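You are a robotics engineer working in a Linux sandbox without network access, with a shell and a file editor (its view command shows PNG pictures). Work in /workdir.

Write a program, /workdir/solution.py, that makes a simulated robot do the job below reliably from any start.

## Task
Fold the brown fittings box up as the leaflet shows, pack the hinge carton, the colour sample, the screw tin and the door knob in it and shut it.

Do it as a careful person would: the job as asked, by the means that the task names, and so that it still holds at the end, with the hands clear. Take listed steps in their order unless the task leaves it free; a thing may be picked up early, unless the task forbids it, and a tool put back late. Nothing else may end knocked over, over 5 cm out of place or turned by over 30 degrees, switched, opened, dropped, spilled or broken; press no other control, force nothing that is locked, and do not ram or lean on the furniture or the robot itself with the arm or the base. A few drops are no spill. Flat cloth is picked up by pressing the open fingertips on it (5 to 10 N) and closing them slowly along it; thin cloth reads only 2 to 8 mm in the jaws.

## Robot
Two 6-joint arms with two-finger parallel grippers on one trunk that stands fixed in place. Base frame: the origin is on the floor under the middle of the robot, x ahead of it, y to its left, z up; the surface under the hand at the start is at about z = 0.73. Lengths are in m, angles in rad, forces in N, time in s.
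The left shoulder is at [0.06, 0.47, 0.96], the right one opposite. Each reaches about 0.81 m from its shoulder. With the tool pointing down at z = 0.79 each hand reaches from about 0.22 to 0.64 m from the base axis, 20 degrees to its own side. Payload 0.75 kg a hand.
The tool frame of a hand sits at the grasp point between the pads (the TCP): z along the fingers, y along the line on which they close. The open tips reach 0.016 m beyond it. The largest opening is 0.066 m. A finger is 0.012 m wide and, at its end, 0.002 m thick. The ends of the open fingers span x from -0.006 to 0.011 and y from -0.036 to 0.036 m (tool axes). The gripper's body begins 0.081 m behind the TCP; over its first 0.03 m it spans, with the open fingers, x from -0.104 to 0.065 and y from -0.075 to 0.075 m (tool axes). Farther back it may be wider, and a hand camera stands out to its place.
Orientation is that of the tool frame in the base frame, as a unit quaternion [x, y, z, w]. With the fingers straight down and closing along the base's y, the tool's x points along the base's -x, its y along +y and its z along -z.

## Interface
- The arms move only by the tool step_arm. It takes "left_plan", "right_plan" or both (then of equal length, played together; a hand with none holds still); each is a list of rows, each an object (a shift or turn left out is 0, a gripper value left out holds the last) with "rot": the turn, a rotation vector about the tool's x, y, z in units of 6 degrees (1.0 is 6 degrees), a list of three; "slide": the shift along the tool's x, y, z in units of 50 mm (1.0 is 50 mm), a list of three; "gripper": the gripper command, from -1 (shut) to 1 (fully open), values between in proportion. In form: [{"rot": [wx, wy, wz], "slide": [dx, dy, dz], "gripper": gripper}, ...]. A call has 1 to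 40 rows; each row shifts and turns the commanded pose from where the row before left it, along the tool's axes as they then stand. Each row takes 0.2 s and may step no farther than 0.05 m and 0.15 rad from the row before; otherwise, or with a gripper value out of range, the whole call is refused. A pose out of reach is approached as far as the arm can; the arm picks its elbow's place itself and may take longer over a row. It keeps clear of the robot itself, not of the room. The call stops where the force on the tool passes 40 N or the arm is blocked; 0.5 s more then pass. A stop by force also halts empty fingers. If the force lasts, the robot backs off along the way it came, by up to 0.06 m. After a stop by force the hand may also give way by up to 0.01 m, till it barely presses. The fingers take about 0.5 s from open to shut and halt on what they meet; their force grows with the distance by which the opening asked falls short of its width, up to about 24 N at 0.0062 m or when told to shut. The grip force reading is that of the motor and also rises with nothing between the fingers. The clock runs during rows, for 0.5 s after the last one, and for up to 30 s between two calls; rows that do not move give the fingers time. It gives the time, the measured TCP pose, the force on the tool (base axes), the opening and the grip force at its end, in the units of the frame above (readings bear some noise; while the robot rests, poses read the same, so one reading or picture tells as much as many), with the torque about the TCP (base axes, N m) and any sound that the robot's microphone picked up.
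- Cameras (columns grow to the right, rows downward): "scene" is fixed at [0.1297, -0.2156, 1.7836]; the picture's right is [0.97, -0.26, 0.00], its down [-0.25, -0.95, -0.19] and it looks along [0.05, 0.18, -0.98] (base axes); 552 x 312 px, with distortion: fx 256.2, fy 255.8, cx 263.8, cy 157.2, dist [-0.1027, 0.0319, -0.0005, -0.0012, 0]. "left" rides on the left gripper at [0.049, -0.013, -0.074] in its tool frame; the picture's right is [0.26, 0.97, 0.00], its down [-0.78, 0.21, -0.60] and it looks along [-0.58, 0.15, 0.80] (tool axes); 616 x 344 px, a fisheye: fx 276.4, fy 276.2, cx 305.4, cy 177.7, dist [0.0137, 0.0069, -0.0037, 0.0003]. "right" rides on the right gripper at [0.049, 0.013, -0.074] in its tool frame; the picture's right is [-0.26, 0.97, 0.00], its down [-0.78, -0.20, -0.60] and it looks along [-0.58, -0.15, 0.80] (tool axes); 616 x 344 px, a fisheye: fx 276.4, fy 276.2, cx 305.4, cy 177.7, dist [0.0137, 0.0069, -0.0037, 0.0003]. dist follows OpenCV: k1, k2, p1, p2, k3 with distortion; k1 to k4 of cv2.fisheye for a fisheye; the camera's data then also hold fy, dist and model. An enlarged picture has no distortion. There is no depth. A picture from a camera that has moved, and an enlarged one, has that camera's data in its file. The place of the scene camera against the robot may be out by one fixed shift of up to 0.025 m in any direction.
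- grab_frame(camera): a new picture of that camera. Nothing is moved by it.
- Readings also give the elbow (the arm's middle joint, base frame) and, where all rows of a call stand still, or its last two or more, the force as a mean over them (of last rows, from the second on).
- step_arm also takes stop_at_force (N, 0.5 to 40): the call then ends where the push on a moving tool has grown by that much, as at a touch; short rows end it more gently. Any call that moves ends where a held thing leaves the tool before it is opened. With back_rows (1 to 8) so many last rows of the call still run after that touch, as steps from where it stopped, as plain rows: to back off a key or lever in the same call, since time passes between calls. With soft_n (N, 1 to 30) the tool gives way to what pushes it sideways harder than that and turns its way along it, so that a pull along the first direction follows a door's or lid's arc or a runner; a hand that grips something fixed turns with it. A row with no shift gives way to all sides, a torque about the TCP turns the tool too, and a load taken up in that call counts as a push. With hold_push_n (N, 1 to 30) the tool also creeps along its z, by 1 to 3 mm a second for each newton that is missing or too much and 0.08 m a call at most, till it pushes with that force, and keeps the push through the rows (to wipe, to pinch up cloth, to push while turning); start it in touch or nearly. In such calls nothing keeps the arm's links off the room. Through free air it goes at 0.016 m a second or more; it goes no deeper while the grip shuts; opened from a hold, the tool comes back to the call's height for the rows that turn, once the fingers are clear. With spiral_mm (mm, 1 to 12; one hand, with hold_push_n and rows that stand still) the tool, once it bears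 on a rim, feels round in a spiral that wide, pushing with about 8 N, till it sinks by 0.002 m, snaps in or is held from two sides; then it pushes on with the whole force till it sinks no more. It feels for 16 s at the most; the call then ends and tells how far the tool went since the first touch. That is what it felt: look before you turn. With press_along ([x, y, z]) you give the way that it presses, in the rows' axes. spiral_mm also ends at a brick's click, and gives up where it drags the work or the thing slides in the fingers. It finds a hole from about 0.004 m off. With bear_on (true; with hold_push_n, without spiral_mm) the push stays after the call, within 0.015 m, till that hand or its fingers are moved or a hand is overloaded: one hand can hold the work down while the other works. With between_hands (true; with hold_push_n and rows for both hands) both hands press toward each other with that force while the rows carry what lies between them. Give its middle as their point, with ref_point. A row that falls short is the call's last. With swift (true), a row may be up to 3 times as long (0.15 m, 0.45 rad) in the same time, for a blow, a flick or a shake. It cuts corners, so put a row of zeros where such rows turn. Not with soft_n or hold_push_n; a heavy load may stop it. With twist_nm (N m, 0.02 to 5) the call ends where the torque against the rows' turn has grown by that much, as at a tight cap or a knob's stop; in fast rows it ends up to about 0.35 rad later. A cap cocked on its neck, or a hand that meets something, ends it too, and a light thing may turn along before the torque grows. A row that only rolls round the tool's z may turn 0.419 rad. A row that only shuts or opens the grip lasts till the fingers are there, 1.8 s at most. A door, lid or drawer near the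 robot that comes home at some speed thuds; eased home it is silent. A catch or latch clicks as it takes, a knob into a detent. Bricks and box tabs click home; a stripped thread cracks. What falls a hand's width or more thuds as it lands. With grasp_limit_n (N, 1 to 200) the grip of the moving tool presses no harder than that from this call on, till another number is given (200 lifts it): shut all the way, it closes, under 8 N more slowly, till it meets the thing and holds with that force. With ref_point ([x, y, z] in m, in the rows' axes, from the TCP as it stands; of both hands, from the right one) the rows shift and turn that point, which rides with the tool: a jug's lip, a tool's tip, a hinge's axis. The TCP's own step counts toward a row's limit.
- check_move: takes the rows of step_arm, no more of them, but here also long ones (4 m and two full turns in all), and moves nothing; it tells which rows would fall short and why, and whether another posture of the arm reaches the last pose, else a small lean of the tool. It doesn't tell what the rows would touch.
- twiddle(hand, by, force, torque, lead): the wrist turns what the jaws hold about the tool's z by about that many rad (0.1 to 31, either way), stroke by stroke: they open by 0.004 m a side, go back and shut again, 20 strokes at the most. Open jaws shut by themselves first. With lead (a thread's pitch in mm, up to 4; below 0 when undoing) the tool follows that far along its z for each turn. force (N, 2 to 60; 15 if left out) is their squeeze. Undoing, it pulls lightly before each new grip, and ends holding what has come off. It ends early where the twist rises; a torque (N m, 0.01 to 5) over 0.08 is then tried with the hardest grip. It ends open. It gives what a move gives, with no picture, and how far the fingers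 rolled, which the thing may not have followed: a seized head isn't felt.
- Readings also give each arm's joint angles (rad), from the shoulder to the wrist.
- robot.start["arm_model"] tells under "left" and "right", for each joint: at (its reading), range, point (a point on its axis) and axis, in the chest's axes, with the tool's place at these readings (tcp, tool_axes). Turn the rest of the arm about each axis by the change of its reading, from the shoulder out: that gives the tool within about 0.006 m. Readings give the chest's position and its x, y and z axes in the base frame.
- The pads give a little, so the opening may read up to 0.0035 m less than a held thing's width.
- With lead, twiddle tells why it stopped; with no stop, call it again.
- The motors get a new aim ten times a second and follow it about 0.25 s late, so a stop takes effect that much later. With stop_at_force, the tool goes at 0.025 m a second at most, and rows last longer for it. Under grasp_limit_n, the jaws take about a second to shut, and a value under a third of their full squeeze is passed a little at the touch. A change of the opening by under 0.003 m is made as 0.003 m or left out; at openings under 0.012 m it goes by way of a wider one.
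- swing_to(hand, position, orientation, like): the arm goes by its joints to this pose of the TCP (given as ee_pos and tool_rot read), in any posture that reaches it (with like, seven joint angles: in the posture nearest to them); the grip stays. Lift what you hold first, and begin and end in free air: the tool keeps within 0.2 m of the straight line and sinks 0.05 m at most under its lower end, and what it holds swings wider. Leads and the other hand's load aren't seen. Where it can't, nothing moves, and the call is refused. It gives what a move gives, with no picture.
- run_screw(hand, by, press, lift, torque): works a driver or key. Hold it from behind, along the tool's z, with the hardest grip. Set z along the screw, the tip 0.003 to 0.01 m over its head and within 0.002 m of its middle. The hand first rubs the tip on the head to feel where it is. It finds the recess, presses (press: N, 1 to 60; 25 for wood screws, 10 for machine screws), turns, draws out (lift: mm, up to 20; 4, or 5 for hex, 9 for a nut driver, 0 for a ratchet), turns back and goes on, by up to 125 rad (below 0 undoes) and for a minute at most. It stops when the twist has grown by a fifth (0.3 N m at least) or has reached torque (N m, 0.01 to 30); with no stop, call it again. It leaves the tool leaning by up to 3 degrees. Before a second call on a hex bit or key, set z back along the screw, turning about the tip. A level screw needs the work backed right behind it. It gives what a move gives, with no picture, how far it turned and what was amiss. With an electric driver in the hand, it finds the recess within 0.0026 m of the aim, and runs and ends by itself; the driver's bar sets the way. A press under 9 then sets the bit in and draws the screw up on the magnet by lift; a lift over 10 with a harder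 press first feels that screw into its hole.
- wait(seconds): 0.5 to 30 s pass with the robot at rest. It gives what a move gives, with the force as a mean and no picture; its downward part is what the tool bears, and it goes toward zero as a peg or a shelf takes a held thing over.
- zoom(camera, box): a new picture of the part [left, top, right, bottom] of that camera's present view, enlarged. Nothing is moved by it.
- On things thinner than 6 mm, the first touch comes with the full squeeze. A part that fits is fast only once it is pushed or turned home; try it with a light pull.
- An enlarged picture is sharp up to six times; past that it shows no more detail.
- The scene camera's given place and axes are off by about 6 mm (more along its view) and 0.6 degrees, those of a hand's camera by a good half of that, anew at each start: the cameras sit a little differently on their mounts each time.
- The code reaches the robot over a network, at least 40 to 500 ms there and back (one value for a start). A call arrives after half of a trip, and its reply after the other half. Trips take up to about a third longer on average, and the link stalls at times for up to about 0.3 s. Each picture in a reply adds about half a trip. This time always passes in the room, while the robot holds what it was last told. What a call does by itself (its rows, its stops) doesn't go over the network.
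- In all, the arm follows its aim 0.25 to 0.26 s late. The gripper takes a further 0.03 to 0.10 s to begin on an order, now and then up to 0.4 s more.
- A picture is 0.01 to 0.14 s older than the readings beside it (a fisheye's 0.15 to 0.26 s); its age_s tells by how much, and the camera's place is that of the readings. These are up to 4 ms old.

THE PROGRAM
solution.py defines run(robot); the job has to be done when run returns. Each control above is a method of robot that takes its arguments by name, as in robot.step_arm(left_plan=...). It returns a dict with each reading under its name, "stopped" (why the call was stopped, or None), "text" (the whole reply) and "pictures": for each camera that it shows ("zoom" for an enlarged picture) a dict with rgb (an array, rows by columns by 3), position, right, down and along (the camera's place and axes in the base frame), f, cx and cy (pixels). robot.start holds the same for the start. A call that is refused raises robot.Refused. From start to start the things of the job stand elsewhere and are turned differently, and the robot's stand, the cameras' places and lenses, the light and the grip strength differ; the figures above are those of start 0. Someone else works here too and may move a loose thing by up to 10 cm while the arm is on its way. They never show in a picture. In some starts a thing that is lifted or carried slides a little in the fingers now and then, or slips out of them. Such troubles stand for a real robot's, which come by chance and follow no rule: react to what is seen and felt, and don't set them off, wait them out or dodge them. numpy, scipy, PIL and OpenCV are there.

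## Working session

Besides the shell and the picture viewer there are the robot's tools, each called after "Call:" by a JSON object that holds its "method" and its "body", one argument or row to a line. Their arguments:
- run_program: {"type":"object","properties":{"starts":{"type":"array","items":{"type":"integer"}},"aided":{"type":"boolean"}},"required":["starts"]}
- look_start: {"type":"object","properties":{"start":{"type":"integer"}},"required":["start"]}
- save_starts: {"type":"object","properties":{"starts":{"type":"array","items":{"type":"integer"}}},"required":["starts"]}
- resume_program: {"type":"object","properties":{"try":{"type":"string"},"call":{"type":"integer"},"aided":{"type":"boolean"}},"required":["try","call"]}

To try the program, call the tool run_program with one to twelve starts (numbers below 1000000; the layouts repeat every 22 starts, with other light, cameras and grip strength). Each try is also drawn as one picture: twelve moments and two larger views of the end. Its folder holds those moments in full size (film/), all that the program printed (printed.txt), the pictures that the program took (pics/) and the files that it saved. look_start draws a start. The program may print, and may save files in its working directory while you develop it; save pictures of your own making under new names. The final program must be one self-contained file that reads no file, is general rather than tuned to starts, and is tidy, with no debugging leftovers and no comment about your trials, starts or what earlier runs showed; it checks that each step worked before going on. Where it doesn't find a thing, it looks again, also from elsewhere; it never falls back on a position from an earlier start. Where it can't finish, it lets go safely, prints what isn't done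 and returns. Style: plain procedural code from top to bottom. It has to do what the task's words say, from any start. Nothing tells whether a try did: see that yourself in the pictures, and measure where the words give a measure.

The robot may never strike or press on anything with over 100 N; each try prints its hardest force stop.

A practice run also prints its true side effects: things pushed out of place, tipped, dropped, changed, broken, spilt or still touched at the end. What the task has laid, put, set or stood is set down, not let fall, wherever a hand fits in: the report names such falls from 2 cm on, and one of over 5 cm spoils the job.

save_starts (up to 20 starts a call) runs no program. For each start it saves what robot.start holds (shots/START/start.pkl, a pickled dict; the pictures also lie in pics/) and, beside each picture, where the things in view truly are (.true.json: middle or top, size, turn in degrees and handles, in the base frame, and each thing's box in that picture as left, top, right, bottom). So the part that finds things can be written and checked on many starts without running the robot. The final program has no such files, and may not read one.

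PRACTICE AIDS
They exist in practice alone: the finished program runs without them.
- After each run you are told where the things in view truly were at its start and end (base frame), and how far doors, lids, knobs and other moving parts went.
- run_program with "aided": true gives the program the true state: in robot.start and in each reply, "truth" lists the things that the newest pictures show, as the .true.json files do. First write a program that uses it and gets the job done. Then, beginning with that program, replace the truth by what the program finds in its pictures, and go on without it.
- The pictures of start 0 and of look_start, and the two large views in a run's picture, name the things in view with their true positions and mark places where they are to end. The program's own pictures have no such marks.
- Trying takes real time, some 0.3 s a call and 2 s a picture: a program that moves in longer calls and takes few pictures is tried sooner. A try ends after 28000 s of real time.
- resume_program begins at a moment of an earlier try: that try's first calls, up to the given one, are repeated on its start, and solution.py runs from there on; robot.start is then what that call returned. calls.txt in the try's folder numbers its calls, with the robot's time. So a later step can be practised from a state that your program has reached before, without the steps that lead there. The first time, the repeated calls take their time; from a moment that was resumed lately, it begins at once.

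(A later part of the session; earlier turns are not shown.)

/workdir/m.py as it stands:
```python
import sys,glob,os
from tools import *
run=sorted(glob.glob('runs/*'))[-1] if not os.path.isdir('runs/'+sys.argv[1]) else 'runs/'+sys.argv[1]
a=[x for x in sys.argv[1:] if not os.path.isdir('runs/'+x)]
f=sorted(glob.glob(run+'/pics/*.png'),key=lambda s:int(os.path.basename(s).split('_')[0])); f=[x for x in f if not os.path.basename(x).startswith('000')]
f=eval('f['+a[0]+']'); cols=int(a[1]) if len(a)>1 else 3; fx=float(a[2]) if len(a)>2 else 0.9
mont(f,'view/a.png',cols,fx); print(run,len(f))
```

Call:
{"method": "run_program", "body": {
  "starts": [9],
  "aided": true
}}

```text
start 9: the program ran to its end; ended at 166 s after 100 calls; force stops 0; side effects: kit box is still touched; picture: runs/023_start9/film.png
truly, at the start (base frame, m): brown fittings box middle [0.454, 0.073, 0.731], turned -175.0 degrees; hinge carton middle [0.514, -0.366, 0.741], turned 147.0 degrees; brown fittings box inside top [0.455, 0.072, 0.733], turned -175.0 degrees; colour sample middle [0.332, -0.374, 0.739], turned 44.0 degrees; screw tin middle [0.626, 0.203, 0.74], turned -38.0 degrees; door knob middle [0.569, 0.41, 0.741], turned 113.0 degrees; brown fittings box right front ear middle [0.328, 0.175, 0.731], turned to -0.0 degrees (shut 90.0, open 0.0); brown fittings box front wall middle [0.444, 0.185, 0.731], turned to -0.0 degrees (shut 90.0, open 0.0); brown fittings box wall top middle [0.442, 0.214, 0.731], turned to -0.0 degrees (shut 90.0, open 0.0); brown fittings box inner wall middle [0.439, 0.242, 0.731], turned to -0.0 degrees (shut 90.0, open 0.0); brown fittings box right lid wing middle [0.368, -0.158, 0.731], turned to 0.0 degrees (shut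 90.0, open 0.0); brown fittings box right side middle [0.338, 0.063, 0.731], turned to 0.0 degrees (shut 90.0, open 0.0); brown fittings box lid middle [0.474, -0.145, 0.731], turned to 0.0 degrees (shut 90.0, open 0.0); brown fittings box right back ear middle [0.348, -0.048, 0.731], turned to 0.0 degrees (shut 90.0, open 0.0); brown fittings box lid flap middle [0.483, -0.247, 0.731], turned to 0.0 degrees (shut 90.0, open 0.0); brown fittings box back wall middle [0.464, -0.038, 0.731], turned to -0.0 degrees (shut 90.0, open 0.0)
truly, at the end (base frame, m): brown fittings box middle [0.394, 0.05, 0.731], turned 177.0 degrees; hinge carton middle [0.514, -0.366, 0.741], turned 147.0 degrees; brown fittings box inside top [0.394, 0.048, 0.733], turned 177.0 degrees; colour sample middle [0.332, -0.374, 0.739], turned 44.0 degrees; screw tin middle [0.626, 0.203, 0.74], turned -38.0 degrees; door knob middle [0.569, 0.41, 0.741], turned 113.0 degrees; brown fittings box back wall middle [0.388, -0.062, 0.732], turned to 0.0 degrees (shut 90.0, open 0.0); brown fittings box right front ear middle [0.302, 0.167, 0.757], turned to 7.0 degrees (shut 90.0, open 0.0); brown fittings box right back ear middle [0.287, -0.057, 0.755], turned to -0.6 degrees (shut 90.0, open 0.0); brown fittings box right side middle [0.293, 0.055, 0.755], turned to 68.6 degrees (shut 90.0, open 0.0); brown fittings box left back ear middle [0.505, -0.068, 0.732], turned to 1.2 degrees (shut 90.0, open 0.0); brown fittings box left side middle [0.511, 0.044, 0.732], turned to 0.1 degrees (shut 90.0, open 0.0); brown fittings box lid middle [0.383, -0.169, 0.732], turned to -0.0 degrees (shut 90.0, open 0.0); brown fittings box front wall middle [0.399, 0.162, 0.732], turned to 0.0 degrees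 (shut 90.0, open 0.0); brown fittings box wall top middle [0.401, 0.191, 0.732], turned to 0.2 degrees (shut 90.0, open 0.0); brown fittings box inner wall middle [0.402, 0.219, 0.732], turned to 1.3 degrees (shut 90.0, open 0.0)
truly, parts that move: brown fittings box right front ear turns from 90 (shut) to 0 (open) degrees: -0 at the start, -0.1 to 20.7 on the way, 7 at the end; brown fittings box front wall turns from 90 (shut) to 0 (open) degrees: -0 at the start, -7.2 to 0.5 on the way, 0 at the end; brown fittings box wall top turns from 90 (shut) to 0 (open) degrees: -0 at the start, -0 to 4.9 on the way, 0.2 at the end; brown fittings box inner wall turns from 90 (shut) to 0 (open) degrees: -0 at the start, -0 to 1.4 on the way, 1.3 at the end; brown fittings box right lid wing turns from 90 (shut) to 0 (open) degrees: 0 at the start, 0 to 0.1 on the way, 0.1 at the end; brown fittings box right side turns from 90 (shut) to 0 (open) degrees: 0 at the start, 0 to 131.6 on the way, 68.6 at the end; brown fittings box lid turns from 90 (shut) to 0 (open) degrees: 0 at the start, 0 to 0 on the way, -0 at the end; brown fittings box right back ear turns from 90 (shut) to 0 (open) degrees: 0 at the start, -0.6 to 0 on the way, -0.6 at the end
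```

```bash
cd /workdir; cat $(ls -d runs/* | tail -1)/log.txt; python3 m.py -11: 4 0.7
```

```text
dragged l tip [10.1 69.9  2.7] err [10.1  9.9  0.1] rot [ 0.4 -0.3  1. ] F [ 6. -2.  4.] w 0.0
dragged r tip [   2.6 -219.     2.9] err [ 2.6 -4.   0.3] rot [-0.1 -0.3 -0.1] F [6. 4. 4.] w 0.0
eased l tip [-1.3 60.   3.5] err [-1.3 -0.   0.9] rot [ 0.  -0.2 -0.4] F [ 3. -2. -3.] w 0.0
eased r tip [  -0.8 -216.3    3.8] err [-0.8 -1.3  1.2] rot [-0.1 -0.1  0.3] F [ 2.  2. -4.] w 0.0
#8 dragged box [0.397, 0.044, 0.732] -179.0 0 
dragged l tip [ 8.  66.6  3. ] err [8.  6.6 0.4] rot [ 0.1 -0.6  0.8] F [ 7. -4.  4.] w 0.0
dragged r tip [   3.2 -215.1    3.4] err [ 3.2 -0.1  0.8] rot [ 0.1 -0.4 -0.2] F [6. 5. 4.] w 0.0
eased l tip [-1.1 60.6  3.7] err [-1.1  0.6  1.1] rot [ 0.3 -0.3 -0.2] F [ 0. -1. -3.] w 0.0
eased r tip [   0.6 -215.1    3. ] err [ 0.6 -0.1  0.4] rot [-0.2 -0.2  0.1] F [ 2.  1. -3.] w 0.0
#16 dragged box [0.387, 0.04, 0.732] -180.0 0 
MARK drag call 16
     bear 18 21 -11.9
down l tip [80.9 56.3  2.7] err [-0.1  1.3 -0.2] rot [0.1 0.1 0. ] F [-7.  7. 21.] w 65.9
shut l tip [82.5 56.3  3.3] err [1.4 1.3 0.4] rot [-0.1 -0.4 -0.1] F [ 9. -7. 10.] w 61.3
roll l tip [81.9 56.4  5.1] err [-1.7  1.4 -3.4] rot [-0.7  0.9  1.3] F [ 0. -3. 16.] w 51.0
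#23 roll box [0.388, 0.04, 0.732] -180.0 0 
shut l tip [84.1 56.7  2.9] err [-0.8  1.7 -0.1] rot [0.1 0.1 0.1] F [ 5. -4.  8.] w 50.2
#26 shut box [0.387, 0.042, 0.731] 180.0 0 
roll l tip [83.  57.5  4.4] err [-3.4  0.8 -3.9] rot [-0.6  0.9  1. ] F [-0. -2. 16.] w 40.5
#28 roll box [0.386, 0.043, 0.732] 180.0 0 
shut l tip [84.2 58.   3.6] err [-0.7  1.3  0.6] rot [0.2 0.2 0.3] F [ 5. -4.  6.] w 56.4
#31 shut box [0.385, 0.044, 0.732] 179.0 0 
roll l tip [83.2 57.5  3.9] err [-3.4 -0.4 -4.4] rot [-0.7  1.   1. ] F [-1. -2. 16.] w 46.4
#33 roll box [0.386, 0.044, 0.732] 179.0 0 
shut l tip [86.1 58.7  3.7] err [-1.8  0.7  0.7] rot [ 0.1  0.1 -0.1] F [-3.  2.  6.] w 50.5
#36 shut box [0.384, 0.046, 0.732] 179.0 0 
roll l tip [85.4 60.1  4.4] err [-3.3  1.4 -4.1] rot [-0.4  1.1  0.8] F [ 2. -5. 13.] w 40.2
#38 roll box [0.381, 0.048, 0.732] 179.0 0 
shut l tip [86.2 59.8  2.9] err [-3.5  1.1 -0.1] rot [0.1 0.1 0.1] F [ 5. -3. 10.] w 50.8
#41 shut box [0.381, 0.048, 0.732] 179.0 0 
roll l tip [84.  60.3  4. ] err [-4.2  0.5 -3.8] rot [-0.4  1.1  0.5] F [ 1. -3. 15.] w 42.4
#43 roll box [0.38, 0.049, 0.732] 178.0 0 
shut l tip [86.4 60.3  3.5] err [-3.3  0.5  0.5] rot [0.1 0.3 0. ] F [ 5. -4.  7.] w 51.0
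#46 shut box [0.381, 0.05, 0.732] 178.0 0 
closed l tip [82.7 63.8  3.3] err [-0.2  3.5  0.3] rot [ 0.1 -0.2  0.3] F [ 5. -4.  9.] w 14.0
#48 closed box [0.376, 0.052, 0.732] 179.0 0 
over l tip [84.1 62.7  4.2] err [-3.5  2.3 -3. ] rot [0.6 0.7 0.1] F [-3.  0. 19.] w 5.4
#50 over box [0.376, 0.052, 0.732] 179.0 0 
done l tip [86.7 63.  71.9] err [ 0.2  2.7 -1.3] rot [0.3 0.  0. ] F [ 1.  0. -4.] w 44.8
#53 done box [0.374, 0.052, 0.732] 179.0 0 
MARK far call 53
     settle [-0.6  2.2 -0.8] [-0.1  0.9 -0.6]
     bear 14 27 -14.7
down l tip [-80.2  56.1   2.8] err [ 0.8  1.1 -0.2] rot [ 0.  -0.2  0.4] F [-3.  3. 27.] w 65.6
shut l tip [-80.2  55.1   3.5] err [0.2 0.1 0.6] rot [-0.1 -0.3 -0.1] F [-4.  3. 22.] w 62.6
roll l tip [-83.7  56.7   4.2] err [-0.4  1.7 -4. ] rot [ 0.1 -0.9 -0.9] F [-3. -1. 17.] w 53.2
#61 roll box [0.374, 0.052, 0.732] 179.0 0 fw=0.5 rs=23.8
shut l tip [-84.4  56.7   3.3] err [-0.8  1.7  0.3] rot [ 0.7 -0.4 -1.2] F [-3.  4. 26.] w 52.9
#64 shut box [0.374, 0.052, 0.732] 179.0 0 rs=23.7
roll l tip [-86.2  57.4   4.6] err [ 0.1  0.7 -3.1] rot [-0.1 -1.3 -1. ] F [-2. -0. 18.] w 44.8
#66 roll box [0.374, 0.052, 0.731] 179.0 0 rs=78.5
shut l tip [-87.7  57.6   3.6] err [3.4 0.9 0.6] rot [-0.  -1.  -1.2] F [-1.  2. 20.] w 44.6
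#69 shut box [0.374, 0.052, 0.732] 179.0 0 rs=38.9
closed l tip [-87.5  58.1   3.5] err [-4.3  0.5  0.5] rot [ 0.3 -0.2 -0.7] F [-7.  6. 24.] w 15.9
#71 closed box [0.374, 0.052, 0.731] 179.0 0 rs=75.7
over l tip [-87.4  58.2   4.5] err [ 1.7  0.6 -2.9] rot [-0.  -1.5 -0.4] F [-1. -1. 17.] w 6.7
#73 over box [0.374, 0.053, 0.731] 179.0 0 rs=131.6
done l tip [-88.5  61.6  69.8] err [-1.1  4.  -3.4] rot [ 0.6 -0.1 -0.1] F [-1.  0. -4.] w 45.4
#76 done box [0.372, 0.059, 0.732] 179.0 0 rs=68.5
MARK near call 76
hold r tip [ -0.7 -45.6   7.5] err [-0.7 -0.6  0.3] rot [-0.3 -0.1  0.2] F [-3. -6. 17.] w 0.0
#80 held box [0.373, 0.061, 0.731] 179.0 0 rs=68.5
MARK hold call 80
start l tip [124.7 120.2  29.3] err [-1.7  1.9 -0.7] rot [-0.2 -0.  -0.1] F [ 2. -1.  1.] w 12.2
#82 start box [0.374, 0.061, 0.731] 179.0 0 rs=68.5
swept l tip [68.1 90.4 30.1] err [-1.4  2.1  0.1] rot [ 0.1  0.  -0.3] F [-6.  3.  1.] w 58.1
#84 swept box [0.374, 0.061, 0.731] 179.0 0 rs=68.5
behind l tip [69.4 61.3 30. ] err [-2.6  3.   0. ] rot [ 0.3 -0.1 -0.3] F [-7.  5.  0.] w 55.1
#86 behind box [0.374, 0.061, 0.731] 179.0 0 rs=68.5
pinched l tip [89.4 58.6 30.3] err [-1.   0.3  0.3] rot [ 0.1  0.  -0.2] F [ 5. -4. -3.] w 0.3
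#88 pinched box [0.374, 0.061, 0.731] 179.0 0 rs=68.5
done l tip [56. 61. 98.] err [-2.5  2.7 -2. ] rot [ 0.2 -0.1  0.1] F [ 0.  0. -4.] w 65.9
#90 done box [0.374, 0.062, 0.731] 179.0 0 rs=68.5
MARK ear1 call 90
start l tip [-128.4  119.3   30.3] err [-0.9  1.   0.3] rot [ 0.3 -0.5 -0.3] F [ 1. -2.  2.] w 10.0
#92 start box [0.374, 0.062, 0.731] 179.0 0 rs=68.5
swept l tip [-66.6 105.5  26.5] err [ 3.2 17.2 -3.5] rot [1.3 1.1 3.3] F [-8. 16.  9.] w 57.5
#94 swept box [0.383, 0.057, 0.734] 177.0 2 bw=1.5 fw=-6.6 iw=1.1 lbe=1.5 rbe=-0.5 rfe=20.1 rs=110.7 wt=4.0
behind l tip [-67.7  77.3  27.3] err [ 3.6 19.  -2.7] rot [1.5 1.6 3.8] F [-7. 17.  9.] w 56.4
#96 behind box [0.39, 0.052, 0.733] 178.0 1 bw=1.1 fw=-4.6 iw=1.4 lbe=1.3 rbe=-0.6 rfe=13.1 rs=113.6 wt=2.2
pinched l tip [-84.1  74.3  26.3] err [ 6.4 16.  -3.7] rot [1.3 0.6 1.7] F [-3. 16.  7.] w 0.0
#98 pinched box [0.388, 0.051, 0.731] -180.0 0 iw=1.3 lbe=1.3 rbe=-0.6 rfe=7.3 rs=99.9
done l tip [-59.8  60.2  98.9] err [-1.3  1.9 -1.1] rot [ 0.2 -0.3 -0.1] F [ 0.  0. -3.] w 65.9
#100 done box [0.394, 0.05, 0.731] 177.0 0 iw=1.3 lbe=1.2 rbe=-0.6 rfe=7.0 rs=68.6
MARK ear2 call 100
runs/023_start9 11
```

```bash
cd /workdir; ls; ls dev runs view; cat mk.sh; cat dev/lib2.py
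```

```text
dev
m.py
mk.sh
pics
runs
shots
solution.py
start0
tools.py
view
dev:
005_start17.pkl
005_start9.pkl
an1.py
an2.py
an3.py
an4.py
an5.py
an6.py
e1.py
e2.py
e3.py
e4.py
e5.py
e6.py
e6b.py
e6c.py
e7.py
e8.py
kin.py
lib0.py
lib1.py
lib2.py
ops.py
vis0.py

runs:
003_start1
004_start9
005_start17
005_start9
006_start9
007_start9
008_start9
009_start9
010_start9
011_start9
012_start9
013_start9
014_start9
015_start9
016_start9
017_start9
018_start9
019_start9
020_start9
021_start9
022_start17
022_start9
023_start9

view:
005_start17.png
005_start9.png
a.png
b.png
grid0.png
grid1.png
leaf.png
s0_left.png
s0_right.png
s0_scene.png
#!/bin/bash
# usage: mk.sh exp.py [state.pkl]
cd /workdir; python3 - "$@" <<'P'
import sys,base64
s=open('dev/lib2.py').read().replace('#KIN',open('dev/kin.py').read())+open('dev/ops.py').read()
if len(sys.argv)>2: s+='STATE=%r\n'%base64.b64encode(open(sys.argv[2],'rb').read())
open('solution.py','w').write(s+open(sys.argv[1]).read())
P
cd /tmp; python3 - <<'P'
import sys,pickle,json
sys.path.insert(0,'/workdir'); import solution as m
class R: start=pickle.load(open('/workdir/shots/9/start.pkl','rb'))
R.start['truth']=json.load(open('/workdir/shots/9/pics/000_scene.true.json'))['things']
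m.S['dry']=1; m.run(R); print(open('log.txt').read())
P
import numpy as np, pickle, cv2, os, re
from scipy.spatial.transform import Rotation as Rot
np.set_printoptions(precision=4,suppress=True,linewidth=200)
HANDS=('left','right'); S={}
LOG=open('log.txt','w')
def log(*a): print(*a,file=LOG); LOG.flush()
def unit(v): v=np.array(v,float); return v/np.linalg.norm(v)
def turn(axis,deg): return Rot.from_rotvec(unit(axis)*np.radians(deg)).as_matrix()
def frame(z,x):
    z=unit(z); x=unit(np.array(x,float)-np.dot(x,z)*z); return np.column_stack([x,np.cross(z,x),z])
def angle(R0,R1): return np.linalg.norm(Rot.from_matrix(R0.T@R1).as_rotvec())
sin=lambda a: np.sin(np.radians(a)); cos=lambda a: np.cos(np.radians(a))
#KIN
def friction(h,q):
    ax,pt,p,R=chain(h,q); r=lambda c:np.hypot(*(c-pt[0])[:2])
    g=9.8*(0.4*r(pt[2])+0.3*(r(pt[2])+r(pt[4]))+0.3*r(pt[4])+0.45*r(p-R[:,2]*0.095))
    return np.array([2.5,3+1.75*g,6.5,3.0,3.3,2.8])/1000,max(0,g-4.5)*np.array([0,-3.9,1.8,0,-1.7,0])/1000
def pose(h): return fk(h,joints(h)+S['off'][h])
def width(h): return S['last'][h+'_grip_width']*1000
def begin(robot,off):
    S.update(robot=robot,last=robot.start,off=off,n=0,w={h:66. for h in HANDS},press={})
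    S['cmd']={h:fk(h,joints(h)) for h in HANDS}
    S['q']={h:joints(h)+off[h] for h in HANDS}; S['dir']={h:np.zeros(6) for h in HANDS}
    for k,v in (('trim',0),('sag',0),('fric',1)): S[k]={h:np.full(6,float(v)) for h in HANDS}
def mark(tag):
    report(tag)
    if S.get('dry'): return
    st={k:v for k,v in S.items() if k not in('robot','last','scene')}
    pickle.dump(st,open('state_%s.pkl'%tag,'wb')); log('MARK',tag,'call',S['n'])
def restore(robot):
    import base64
    S.update(pickle.loads(base64.b64decode(STATE))); S.update(robot=robot,last=robot.start)
def aim(h): return fk(h,S['q'][h])
def densify(start,way,v,w,g):
    out=[]; p0,R0,w0=start
    for p1,R1,w1 in way:
        w1=w0 if w1 is None else w1
        n=max(1,int(np.ceil(max(np.linalg.norm(p1-p0)/v,angle(R0,R1)/w,abs(w1-w0)/g)-1e-6)))
        rv=Rot.from_matrix(R0.T@R1).as_rotvec()
        out+=[(p0+(p1-p0)*i/n,R0@Rot.from_rotvec(rv*i/n).as_matrix(),w0+(w1-w0)*i/n) for i in range(1,n+1)]
        p0,R0,w0=p1,R1,w1
    return out
KP=np.array([85,230,220,40,120,20.])
def go(ways={},v=25,w=6,g=30,grip={},still=0,press={},free=False,**kw):
    S['press'].update(press); S['w'].update(grip)
    P={h:densify((*aim(h),S['w'][h]),way,v/1000,np.radians(w),g) for h,way in ways.items()}
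    for h in list(grip)+list(press): P.setdefault(h,[(*aim(h),S['w'][h])])
    n=max(len(p) for p in P.values())+still
    for h in P: P[h]+=[P[h][-1]]*(n-len(P[h]))
    if S.get('dry'):
        for i in range(n):
            for h in P:
                q=ik(h,*P[h][i][:2],S['q'][h])
                if np.abs(q-S['q'][h]).max()>0.35: log('   jump',h,q-S['q'][h])
                S['q'][h]=q; S['w'][h]=P[h][i][2]
            watch()
        S['rows']=S.get('rows',0)+n
        S['last']={h+k:v for h in HANDS for k,v in (('_joint angles',np.insert(S['q'][h]-S['off'][h],2,0)),('_grip_width',S['w'][h]/1000),('_wrist_force',np.zeros(3)))}
        return {'stopped':None}
    for h in P:
        ws=[r[2] for r in P[h]]
        for i in range(n-2,-1,-1):
            if abs(ws[i]-ws[i+1])<3.2 : ws[i]=ws[i+1]
        P[h]=[(p,R,wn) for (p,R,_),wn in zip(P[h],ws)]
    i=0
    while i<n:
        plans={}
        for h in P:
            p,R=S['cmd'][h]; rows=[]
            for pn,Rn,wn in P[h][i:i+40]:
                q=ik(h,pn,Rn,S['q'][h])
                if np.any(q<LIM[:,0]) or np.any(q>LIM[:,1]): log('LIMIT',h,q); raise RuntimeError('limit %s %s'%(h,q))
                dq=q-S['q'][h]; S['trim'][h]*=np.exp(-np.abs(dq)/0.1)
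                d=S['dir'][h]=np.clip(S['dir'][h]+dq/0.002,-1,1); S['q'][h]=q; S['w'][h]=wn
                ax,pt,pp,RR=chain(h,q); Fp=S['A']@np.array(S['press'].get(h,(0,0,0)),float)
                pn,Rn=fk(h,q-S['off'][h]+d*friction(h,q)[0]+friction(h,q)[1]+S['trim'][h]+np.cross(ax,pp+RR[:,2]*0.016-pt)@Fp/KP)
                rv=Rot.from_matrix(R.T@Rn).as_rotvec(); sl=R.T@(pn-p)
                k=min(1,0.148/max(np.linalg.norm(rv),1e-9),0.049/max(np.linalg.norm(sl),1e-9)); rv*=k; sl*=k
                rows.append({'slide':[float(a) for a in sl/0.05],'rot':[float(a) for a in rv/np.radians(6)],'gripper':float(np.clip(wn/33-1,-1,1))})
                p,R=p+R@sl,R@Rot.from_rotvec(rv).as_matrix()
            plans[h+'_plan']=rows; S['cmd'][h]=(p,R)
        r=S['robot'].step_arm(**plans,**kw); S['last']=r; S['n']+=1
        extra=[l for l in r['text'].split('\n') if not l.startswith(('left','right','chest','time_s','stops so far'))]
        if extra: log('   !!',extra)
        if r['stopped']:
            for h in P: S['cmd'][h]=fk(h,joints(h)); S['q'][h]=joints(h)+S['off'][h]
            if 'left the tool' in r['stopped']: i+=int(re.search(r'row (\d+)',r['stopped']).group(1))-1; continue
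            if 'stop_at_force' not in kw: raise RuntimeError(r['stopped'])
            return r
        i+=40
    return r
def settle(h,tol=1.3):
    for i in range(3):
        err=(pose(h)[0]-aim(h)[0])*1000
        if S.get('dry') or np.hypot(*err[:2])<tol and abs(err[2])<2*tol: return
        e=S['q'][h]-S['off'][h]-joints(h); back=(e*S['dir'][h]<0)&(np.abs(e)>0.002)
        S['trim'][h]+=e*(e*S['dir'][h]>=0); S['dir'][h]=np.where(back,np.sign(e),S['dir'][h])
        go(grip={h:S['w'][h]}); log('     settle',err.round(1),((pose(h)[0]-aim(h)[0])*1000).round(1))
def bear(h,reading):
    for i in range(4):
        f=S['last'][h+'_wrist_force'][2]
        if S.get('dry') or abs(f-reading)<3: return
        go(press={h:(0,0,min(-2,S['press'][h][2]-(reading-f)/1.5))}); log('     bear',round(f),round(S['last'][h+'_wrist_force'][2]),round(S['press'][h][2],1))
def wait(t):
    if not S.get('dry'): S['last']=S['robot'].wait(seconds=t); S['n']+=1
def set_box(c,yaw):
    ey=np.array([-sin(yaw),cos(yaw),0]); v=-ey; u=np.cross(v,[0,0,1]); u*=np.sign(u[0])
    S['O']=np.array([c[0],c[1],0.73]); S['A']=np.column_stack([u,v,[0,0,1]])
def W(p): return S['O']+S['A']@np.array(p,float)/1000
def B(p): return S['A'].T@(p-S['O'])*1000
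def ori(z,x): return frame(S['A']@np.array(z,float),S['A']@np.array(x,float))
def spin(axis,deg,R): return turn(S['A']@np.array(axis,float),deg*np.linalg.det(S['A']))@R
def lean(tu,tv): return unit([np.tan(np.radians(tu)),np.tan(np.radians(tv)),-1])
def at(p,R,ref=(0,0,16),w=None): return W(p)-R@np.array(ref)/1000,R,w
def finger(R,toward,w=66,x=0): return np.array([x,np.sign(R[:,1]@(S['A']@np.array(toward,float)))*w/2,16])
def rep(tag,h,ref=(0,0,16)):
    if S.get('dry'): return
    p,R=pose(h); c=aim(h); ref=np.array(ref)/1000
    log(tag,h[0],'tip',B(p+R@ref).round(1),'err',(S['A'].T@(p+R@ref-c[0]-c[1]@ref)*1000).round(1),'rot',np.degrees(S['A'].T@Rot.from_matrix(R@c[1].T).as_rotvec()).round(1),'F',(S['A'].T@S['last'][h+'_wrist_force']).round(0),'w %.1f'%width(h))
def project(c,P):
    d=np.asarray(P,float)-c['position']; x,y,z=d@c['right'],d@c['down'],d@c['along']
    return np.stack([c['cx']+c['f']*x/z,c['cy']+c['f']*y/z],-1)
def things(r): return {t['name'].replace('brown fittings box','').strip() or 'box':t for t in r.get('truth',[])}
def look(tag,cams=('left','right'),P=None,half=0.25):
    if S.get('dry'): return {}
    T={}; rb=S['robot']
    for cam in cams:
        if cam=='zoom':
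            if 'scene' not in S: S['scene']=rb.grab_frame(camera='scene')['pictures']['scene']; S['n']+=1
            c=S['scene']; X=W(P or (0,0,0)); u,v=project(c,X); w=half*c['f']/((X-c['position'])@c['along'])
            r=rb.zoom(camera='scene',box=[max(0,u-w),max(0,v-w*0.57),min(552,u+w),min(312,v+w*0.57)])
        else: r=rb.grab_frame(camera=cam)
        S['n']+=1; T.update(things(r))
    b=T.get('box',{})
    log('#%d'%S['n'],tag,'box',b.get('centre'),b.get('yaw'),b.get('tilt'),' '.join('%s=%.1f'%(''.join(w[0] for w in n.split()) if ' ' in n else n,t['now']) for n,t in sorted(T.items()) if 'now' in t and abs(t['now'])>0.4))
    return T
def rebox(T):
    """exact box frame from the hinge truths"""
    if 'box' not in T: return
    b=T['box']; yaw=b['yaw']
    if 'lid' in T and abs(T['back wall']['now'] if 'back wall' in T else 9)<3:
        d=np.subtract(T['lid']['pivot'],b['centre']); y2=np.degrees(np.arctan2(-d[0],d[1])); yaw+=0.5*np.clip((y2-yaw+180)%360-180,-1,1)
    set_box(b['centre'],yaw)
OFF9={'left':np.radians([0.29,0.08,-0.05,-0.78,0.07,0.11]),'right':np.radians([-0.35,-0.1,-0.28,1.87,-0.91,-1.05])}
# ---- design-time clearance model
BOXES=np.array([[-30,30,-75,75,-111,-81],[-35,35,-35,35,-200,-111],[-120,-30,-24,24,-145,-85],[30,68,-33,33,-105,-70],[-28,28,-63,63,-81,-50]],float)
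def hand_points(w):
    P=[]
    for b in BOXES[:4]:
        g=np.stack(np.meshgrid(*[np.linspace(b[2*i],b[2*i+1],4) for i in range(3)]),-1).reshape(-1,3); P.append(g)
    for t in np.linspace(0,1,5):
        for s in (1,-1):
            for x in (1,-1):
                for o in (0,1): P.append([[x*(6+22*t),s*(w/2+o*(2+28*t)),16-71*t]])
    return np.vstack(P)/1000
def clearance():
    pts={h:aim(h)[0]+hand_points(S['w'][h])@aim(h)[1].T for h in HANDS}; best=1e9
    for h,o in (HANDS,HANDS[::-1]):
        p,R=aim(o); L=(pts[h]-p)@R*1000
        d=np.maximum(BOXES[None,:,0::2]-L[:,None],L[:,None]-BOXES[None,:,1::2])
        best=min(best,(np.linalg.norm(np.maximum(d,0),axis=2)+np.minimum(d.max(2),0)).min())
    out={'hands':best}
    for h in HANDS:
        q=S['q'][h]; pt=chain(h,q)[1]; n=h[0]
        out[n+'table']=(pts[h][:256,2].min()-0.73)*1000
        out[n+'plat']=np.maximum(pts[h][:,0]-0.16,pts[h][:,2]-0.83).min()*1000
        out[n+'reach']=(0.606-np.linalg.norm(pt[3]-pt[0]))*1000; out[n+'q4']=abs(q[4])*50
        out[n+'lim']=np.minimum(q-LIM[:,0],LIM[:,1]-q).min()*100
    return out
def watch():
    if not S.get('dry'): return
    m=S.setdefault('min',{})
    for k,v in clearance().items(): m[k]=min(m.get(k,1e9),v)
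def report(tag):
    if S.get('dry'): log('==',tag,{k:round(v) for k,v in S.pop('min',{}).items() if v<20},'rows',S.pop('rows',0))
```

```bash
cd /workdir; cat dev/ops.py; cat dev/e7.py; cat dev/kin.py; cat m.py; cat tools.py
```

```text
UP=np.array([0,0,1.]); EU=np.array([1.,0,0]); EV=np.array([0,1.,0])
def role(h): return 1 if h==S['F'] else -1
def other(h): return HANDS[h=='left']
def upright(h,pitch,yaw=0):
    """fingers close along u; wrist leans to the hand's own end of the blank"""
    return spin(UP,yaw*role(h),ori(lean(0,-pitch*role(h)),(0,role(h),0)))
def natural(h,p,tilt=None):
    d=(p-shoulder(h))*[1,1,0]; r=np.linalg.norm(d); d/=r
    if tilt is None: tilt=np.clip(np.degrees(np.arcsin(np.clip((r-0.54)/0.216,0,1))),0,50)
    return frame(d*sin(tilt)-UP*cos(tilt),-d)
def rest(h): return at((-20,role(h)*(235 if h==S['F'] else 235),150),upright(h,15),w=66)
def rise(h,z=110):
    p,R=aim(h); return p+UP*max(0,z/1000+0.73-p[2]-R[2,2]*0.016),R,None
def over(wp,dz): return wp[0]+UP*dz/1000,wp[1],wp[2]
def hold(h,u,v,tilt=35,force=10):
    R=ori(lean(10,-tilt*role(h)),(0,role(h),0)); wp=at((u,v,2.6+6*sin(tilt+15)),R,w=0)
    go({h:[rise(h),over(wp,100),over(wp,10)]},free=True); go({h:[wp]},v=4,press={h:(0,0,-2)}); go(press={h:(0,0,-force)},still=1); rep('hold',h)
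def leave(h,home=True):
    go({h:[over((*aim(h),None),10),rise(h)]+([rest(h)] if home else [])},press={h:(0,0,0)})
def drag(centre,yaw):
    F,L=S['F'],other(S['F']); spots={F:(0,60,0),L:(0,-215,0)}
    O0,A0=S['O'],S['A']; centre=np.array(centre)+0.008*unit(centre-O0[:2]); a=(yaw-np.degrees(np.arctan2(A0[0,1],-A0[1,1]))+180)%360-180
    def place(h,t,dz=0):
        p=O0+(np.append(centre,0.73)-O0)*t+turn(UP,a*t)@A0@np.array(spots[h])/1000; R=natural(h,p)
        return p+UP*(2.6+dz+6*np.hypot(*R[:2,2]))/1000-R[:,2]*0.016,R,0
    go({h:[rise(h),place(h,0,100),place(h,0,10)] for h in HANDS},free=True); go({h:[place(h,0)] for h in HANDS},v=4)
    go(press={h:(0,0,-9) for h in HANDS},still=1)
    n=int(max(np.linalg.norm(place(h,1)[0]-place(h,0)[0]) for h in HANDS)/0.008)+2
    go({h:[place(h,t) for t in np.linspace(0,1,n)[1:]] for h in HANDS},still=1)
    set_box(centre,yaw)
    for h in HANDS: rep('dragged',h)
    go(press={h:(0,0,-3) for h in HANDS},still=1); go(press={h:(0,0,0) for h in HANDS})
    for h in HANDS: rep('eased',h)
    go({h:[place(h,1,10),place(h,1,110),rest(h)] for h in HANDS},free=True)
def pinch_fold(h,crease,n,L,R0,d,cam,top=50,last=(7,52),stages=5):
    """inner fingertip holds the parent panel d behind the crease; the outer one carries the flap's edge"""
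    n=np.array(n,float); axis=np.cross(UP,n); x=6*np.sign(-R0[2,0]) if abs(R0[2,0])>0.03 else 0
    tip=np.array(crease)+n*d+UP*3
    def P(a,w,cmd=None,z=0): return at(tip+UP*z+n*2,spin(axis,a,R0),finger(R0,n,w+4,x),w if cmd is None else cmd)
    def show(t): rep(t,h,finger(R0,n,width(h),x)); return look(t,cam)
    def rolled(a0,a,w,cmd): return [P(b,w,cmd) for b in np.linspace(a0,a,int(abs(a-a0)/6)+2)[1:]]
    w0=min(66,L+d+7)
    go({h:[rise(h),P(-2.3,w0,z=100),P(-2.3,w0,z=15),P(-2.3,w0,z=6)]},still=1,free=True); settle(h); go({h:[P(-2.3,w0,z=0)]},v=3)
    go({h:[P(-2.3,w0)]},press={h:(0,0,-8)},still=1); bear(h,24); rep('down',h,finger(R0,n,w0,x))
    go({h:[P(-2.3,L+d,L+d-5)]},still=3,grasp_limit_n=10); w=width(h); rep('shut',h,finger(R0,n,w,x))
    for i in range(stages):
        go({h:rolled(-2.3,top,w,w-8)},w=6.1); show('roll')
        go({h:[P(top,width(h)),P(top,w0)]+rolled(top,0,w0,w0)},g=6,w=6.1,grasp_limit_n=7)
        wp=L*cos(44)+d; go({h:[P(0,w0-8,wp-4)]},still=3); w=width(h); show('shut')
        p,R=pose(h); tip[:2]=(B(p+R@finger(R0,n,w,x)/1000))[:2]
        if w<wp: break
    go({h:[P(0,w,w),P(0,last[0])]},g=5,still=1); show('closed'); w=width(h)
    go({h:rolled(0,last[1],w-2,last[0])},w=6.1,grasp_limit_n=10); show('over'); w=width(h)
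    go({h:rolled(last[1],10,w,w+4)+[P(5,45),P(5,45,z=8)]},g=6); go({h:[P(5,45,z=70)]},press={h:(0,0,0)},free=True); return show('done')
def side(s,h,pitch):
    return pinch_fold(h,(s*91.5,role(h)*55,0),(-s,0,0),51,upright(h,pitch),10.5,(other(h),))

def ear(s,h,pitch=15,z=30):
    """sweeps the ear at hand h's end of side s round, then pinches it flat against the side"""
    e=role(h); R=upright(h,pitch); n=np.array([-s,0,0.]); C=np.array([s*91.5,e*83.3,z])
    P=lambda a,b,w,dz=0: at(C+n*a+EV*e*b+UP*dz,R,finger(R,n,w),w)
    def show(t): rep(t,h,finger(R,n,width(h))); return look(t,(h,))
    go({h:[rise(h),P(-36,35,10,70),P(-36,35,10)]}); show('start')
    go({h:[P(0,32,10),P(13,22,30),P(22,5,58)]},v=8,g=12); show('swept')
    go({h:[P(20,-25,56)]},v=8); show('behind')
    go({h:[P(1,-25,0)]},g=8,still=4,grasp_limit_n=20); show('pinched')
    go({h:[P(33,-25,66),P(33,-25,66,70)]},g=10); return show('done')
def run(robot):
    begin(robot,OFF9); rebox(things(robot.start)); F=S['F']='left'; L='right'
    for i in range(2):
        drag((0.385,0.04),180); rebox(look('dragged',(L,)))
        if np.linalg.norm(S['O'][:2]-(0.385,0.04))<0.008: break
    mark('drag')
    rebox(side(1,F,8)); mark('far')
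    rebox(side(-1,F,8)); mark('near')
    hold(L,0,-45); rebox(look('held',(L,))); mark('hold')
    rebox(ear(1,F)); mark('ear1')
    rebox(ear(-1,F)); mark('ear2')
SIDE={'left':1.0,'right':-1.0}
UPPER,BEND,FORE,HAND=0.30594,0.19611,0.30,0.2
LIM=np.array([[-3.05,3.05],[-1.815,1.22],[0.25,3.1],[-3.05,3.05],[-1.83,2.19],[-3.05,3.05]])
def rx(a): c,s=np.cos(a),np.sin(a); return np.array([[1,0,0],[0,c,-s],[0,s,c]])
def ry(a): c,s=np.cos(a),np.sin(a); return np.array([[c,0,s],[0,1,0],[-s,0,c]])
def rz(a): c,s=np.cos(a),np.sin(a); return np.array([[c,-s,0],[s,c,0],[0,0,1]])
def shoulder(h): return np.array([0.06,0.47*SIDE[h],0.96])
def chain(h,q):
    s=-SIDE[h]; A=rz(s*q[0]); sh=shoulder(h)
    el=sh+A@ry(q[1]+BEND)[:,2]*UPPER; B=A@ry(q[1]+q[2]); wr=el+B[:,2]*FORE
    C=B@rz(s*q[3]); R=C@ry(q[4])@rz(s*q[5])
    return np.array([[0,0,s],A[:,1],A[:,1],s*B[:,2],C[:,1],s*R[:,2]]),np.array([sh,sh,el,wr,wr,wr]),wr+R[:,2]*HAND,R
def fk(h,q): return chain(h,q)[2:]
def ik(h,p,R,near):
    s=-SIDE[h]; d=p-R[:,2]*HAND-shoulder(h); L=np.linalg.norm(d); r=np.hypot(d[0],d[1])
    c=(L*L-UPPER**2-FORE**2)/(2*UPPER*FORE); e=np.arccos(np.clip(c,-1,1))
    q0=s*np.arctan2(d[1],d[0]); q1=np.arctan2(r,d[2])-np.arctan2(FORE*np.sin(e),UPPER+FORE*np.cos(e))-BEND; q2=e+BEND
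    M=(rz(s*q0)@ry(q1+q2)).T@R; best=None
    for f in (1,-1):
        q=np.array([q0,q1,q2,s*np.arctan2(f*M[1,2],f*M[0,2]),f*np.arccos(np.clip(M[2,2],-1,1)),s*np.arctan2(f*M[2,1],-f*M[2,0])])
        q=near+(q-near+np.pi)%(2*np.pi)-np.pi
        if best is None or np.abs(q-near).sum()<np.abs(best-near).sum(): best=q
    return best
def joints(h,r=None): return np.array((r or S['last'])[h+'_joint angles'])[[0,1,3,4,5,6]]
import sys,glob,os
from tools import *
run=sorted(glob.glob('runs/*'))[-1] if not os.path.isdir('runs/'+sys.argv[1]) else 'runs/'+sys.argv[1]
a=[x for x in sys.argv[1:] if not os.path.isdir('runs/'+x)]
f=sorted(glob.glob(run+'/pics/*.png'),key=lambda s:int(os.path.basename(s).split('_')[0])); f=[x for x in f if not os.path.basename(x).startswith('000')]
f=eval('f['+a[0]+']'); cols=int(a[1]) if len(a)>1 else 3; fx=float(a[2]) if len(a)>2 else 0.9
mont(f,'view/a.png',cols,fx); print(run,len(f))
import cv2, json, numpy as np
def load(f):
    c=json.load(open(f[:-4]+'.json'))
    for k in ('position','right','down','along','dist'):
        if k in c: c[k]=np.array(c[k],float)
    c['rgb']=cv2.imread(f)[:,:,::-1].copy(); return c
def project(c,P):
    d=np.asarray(P,float)-c['position']; x,y,z=d@c['right'],d@c['down'],d@c['along']
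    if c.get('model')=='fisheye':
        r=np.hypot(x,y)+1e-12; t=np.arctan2(r,z); k=c['dist']
        td=t*(1+k[0]*t**2+k[1]*t**4+k[2]*t**6+k[3]*t**8); a,b=x*td/r,y*td/r
    else:
        a,b=x/z,y/z
        if 'dist' in c:
            k1,k2,p1,p2,k3=c['dist']; r2=a*a+b*b; s=1+k1*r2+k2*r2**2+k3*r2**3
            a,b=a*s+2*p1*a*b+p2*(r2+2*a*a), b*s+p1*(r2+2*b*b)+2*p2*a*b
    return np.stack([c['cx']+c['f']*a,c['cy']+c.get('fy',c['f'])*b],-1)
def rect(c,o,ex,ey,xr,yr,s=0.0005,grid=0.01):
    xs=np.arange(xr[0],xr[1],s); ys=np.arange(yr[0],yr[1],s); X,Y=np.meshgrid(xs,ys)
    uv=project(c,np.array(o)+X[...,None]*np.array(ex)+Y[...,None]*np.array(ey)).astype(np.float32)
    im=cv2.remap(c['rgb'],uv[...,0],uv[...,1],cv2.INTER_CUBIC)[:,:,::-1].copy()
    if grid:
        o2=im.copy()
        for x in np.arange(np.ceil(xr[0]/grid),xr[1]/grid):
            u=int(round((x*grid-xr[0])/s)); cv2.line(o2,(u,0),(u,len(ys)),(255,255,0) if x%5==0 else (255,255,255),1)
            if x%2==0: cv2.putText(im,str(int(round(x*grid*1000))),(u-10,12),0,0.4,(0,255,255),1)
        for y in np.arange(np.ceil(yr[0]/grid),yr[1]/grid):
            v=int(round((y*grid-yr[0])/s)); cv2.line(o2,(0,v),(len(xs),v),(255,255,0) if y%5==0 else (255,255,255),1)
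            if y%2==0: cv2.putText(im,str(int(round(y*grid*1000))),(0,v+4),0,0.4,(0,255,255),1)
        im=cv2.addWeighted(im,0.75,o2,0.25,0)
    return im
def mont(files,out,cols=2,fx=1.0):
    ims=[]
    for f in files:
        im=cv2.resize(cv2.imread(f),(int(552*fx),int(315*fx)),interpolation=cv2.INTER_AREA if fx<1 else cv2.INTER_CUBIC)
        cv2.putText(im,f.split('/')[-1][:-4],(3,14),0,0.5,(0,255,255),1); ims.append(im)
    while len(ims)%cols: ims.append(ims[0]*0)
    cv2.imwrite(out,np.vstack([np.hstack(ims[i:i+cols]) for i in range(0,len(ims),cols)]))
```

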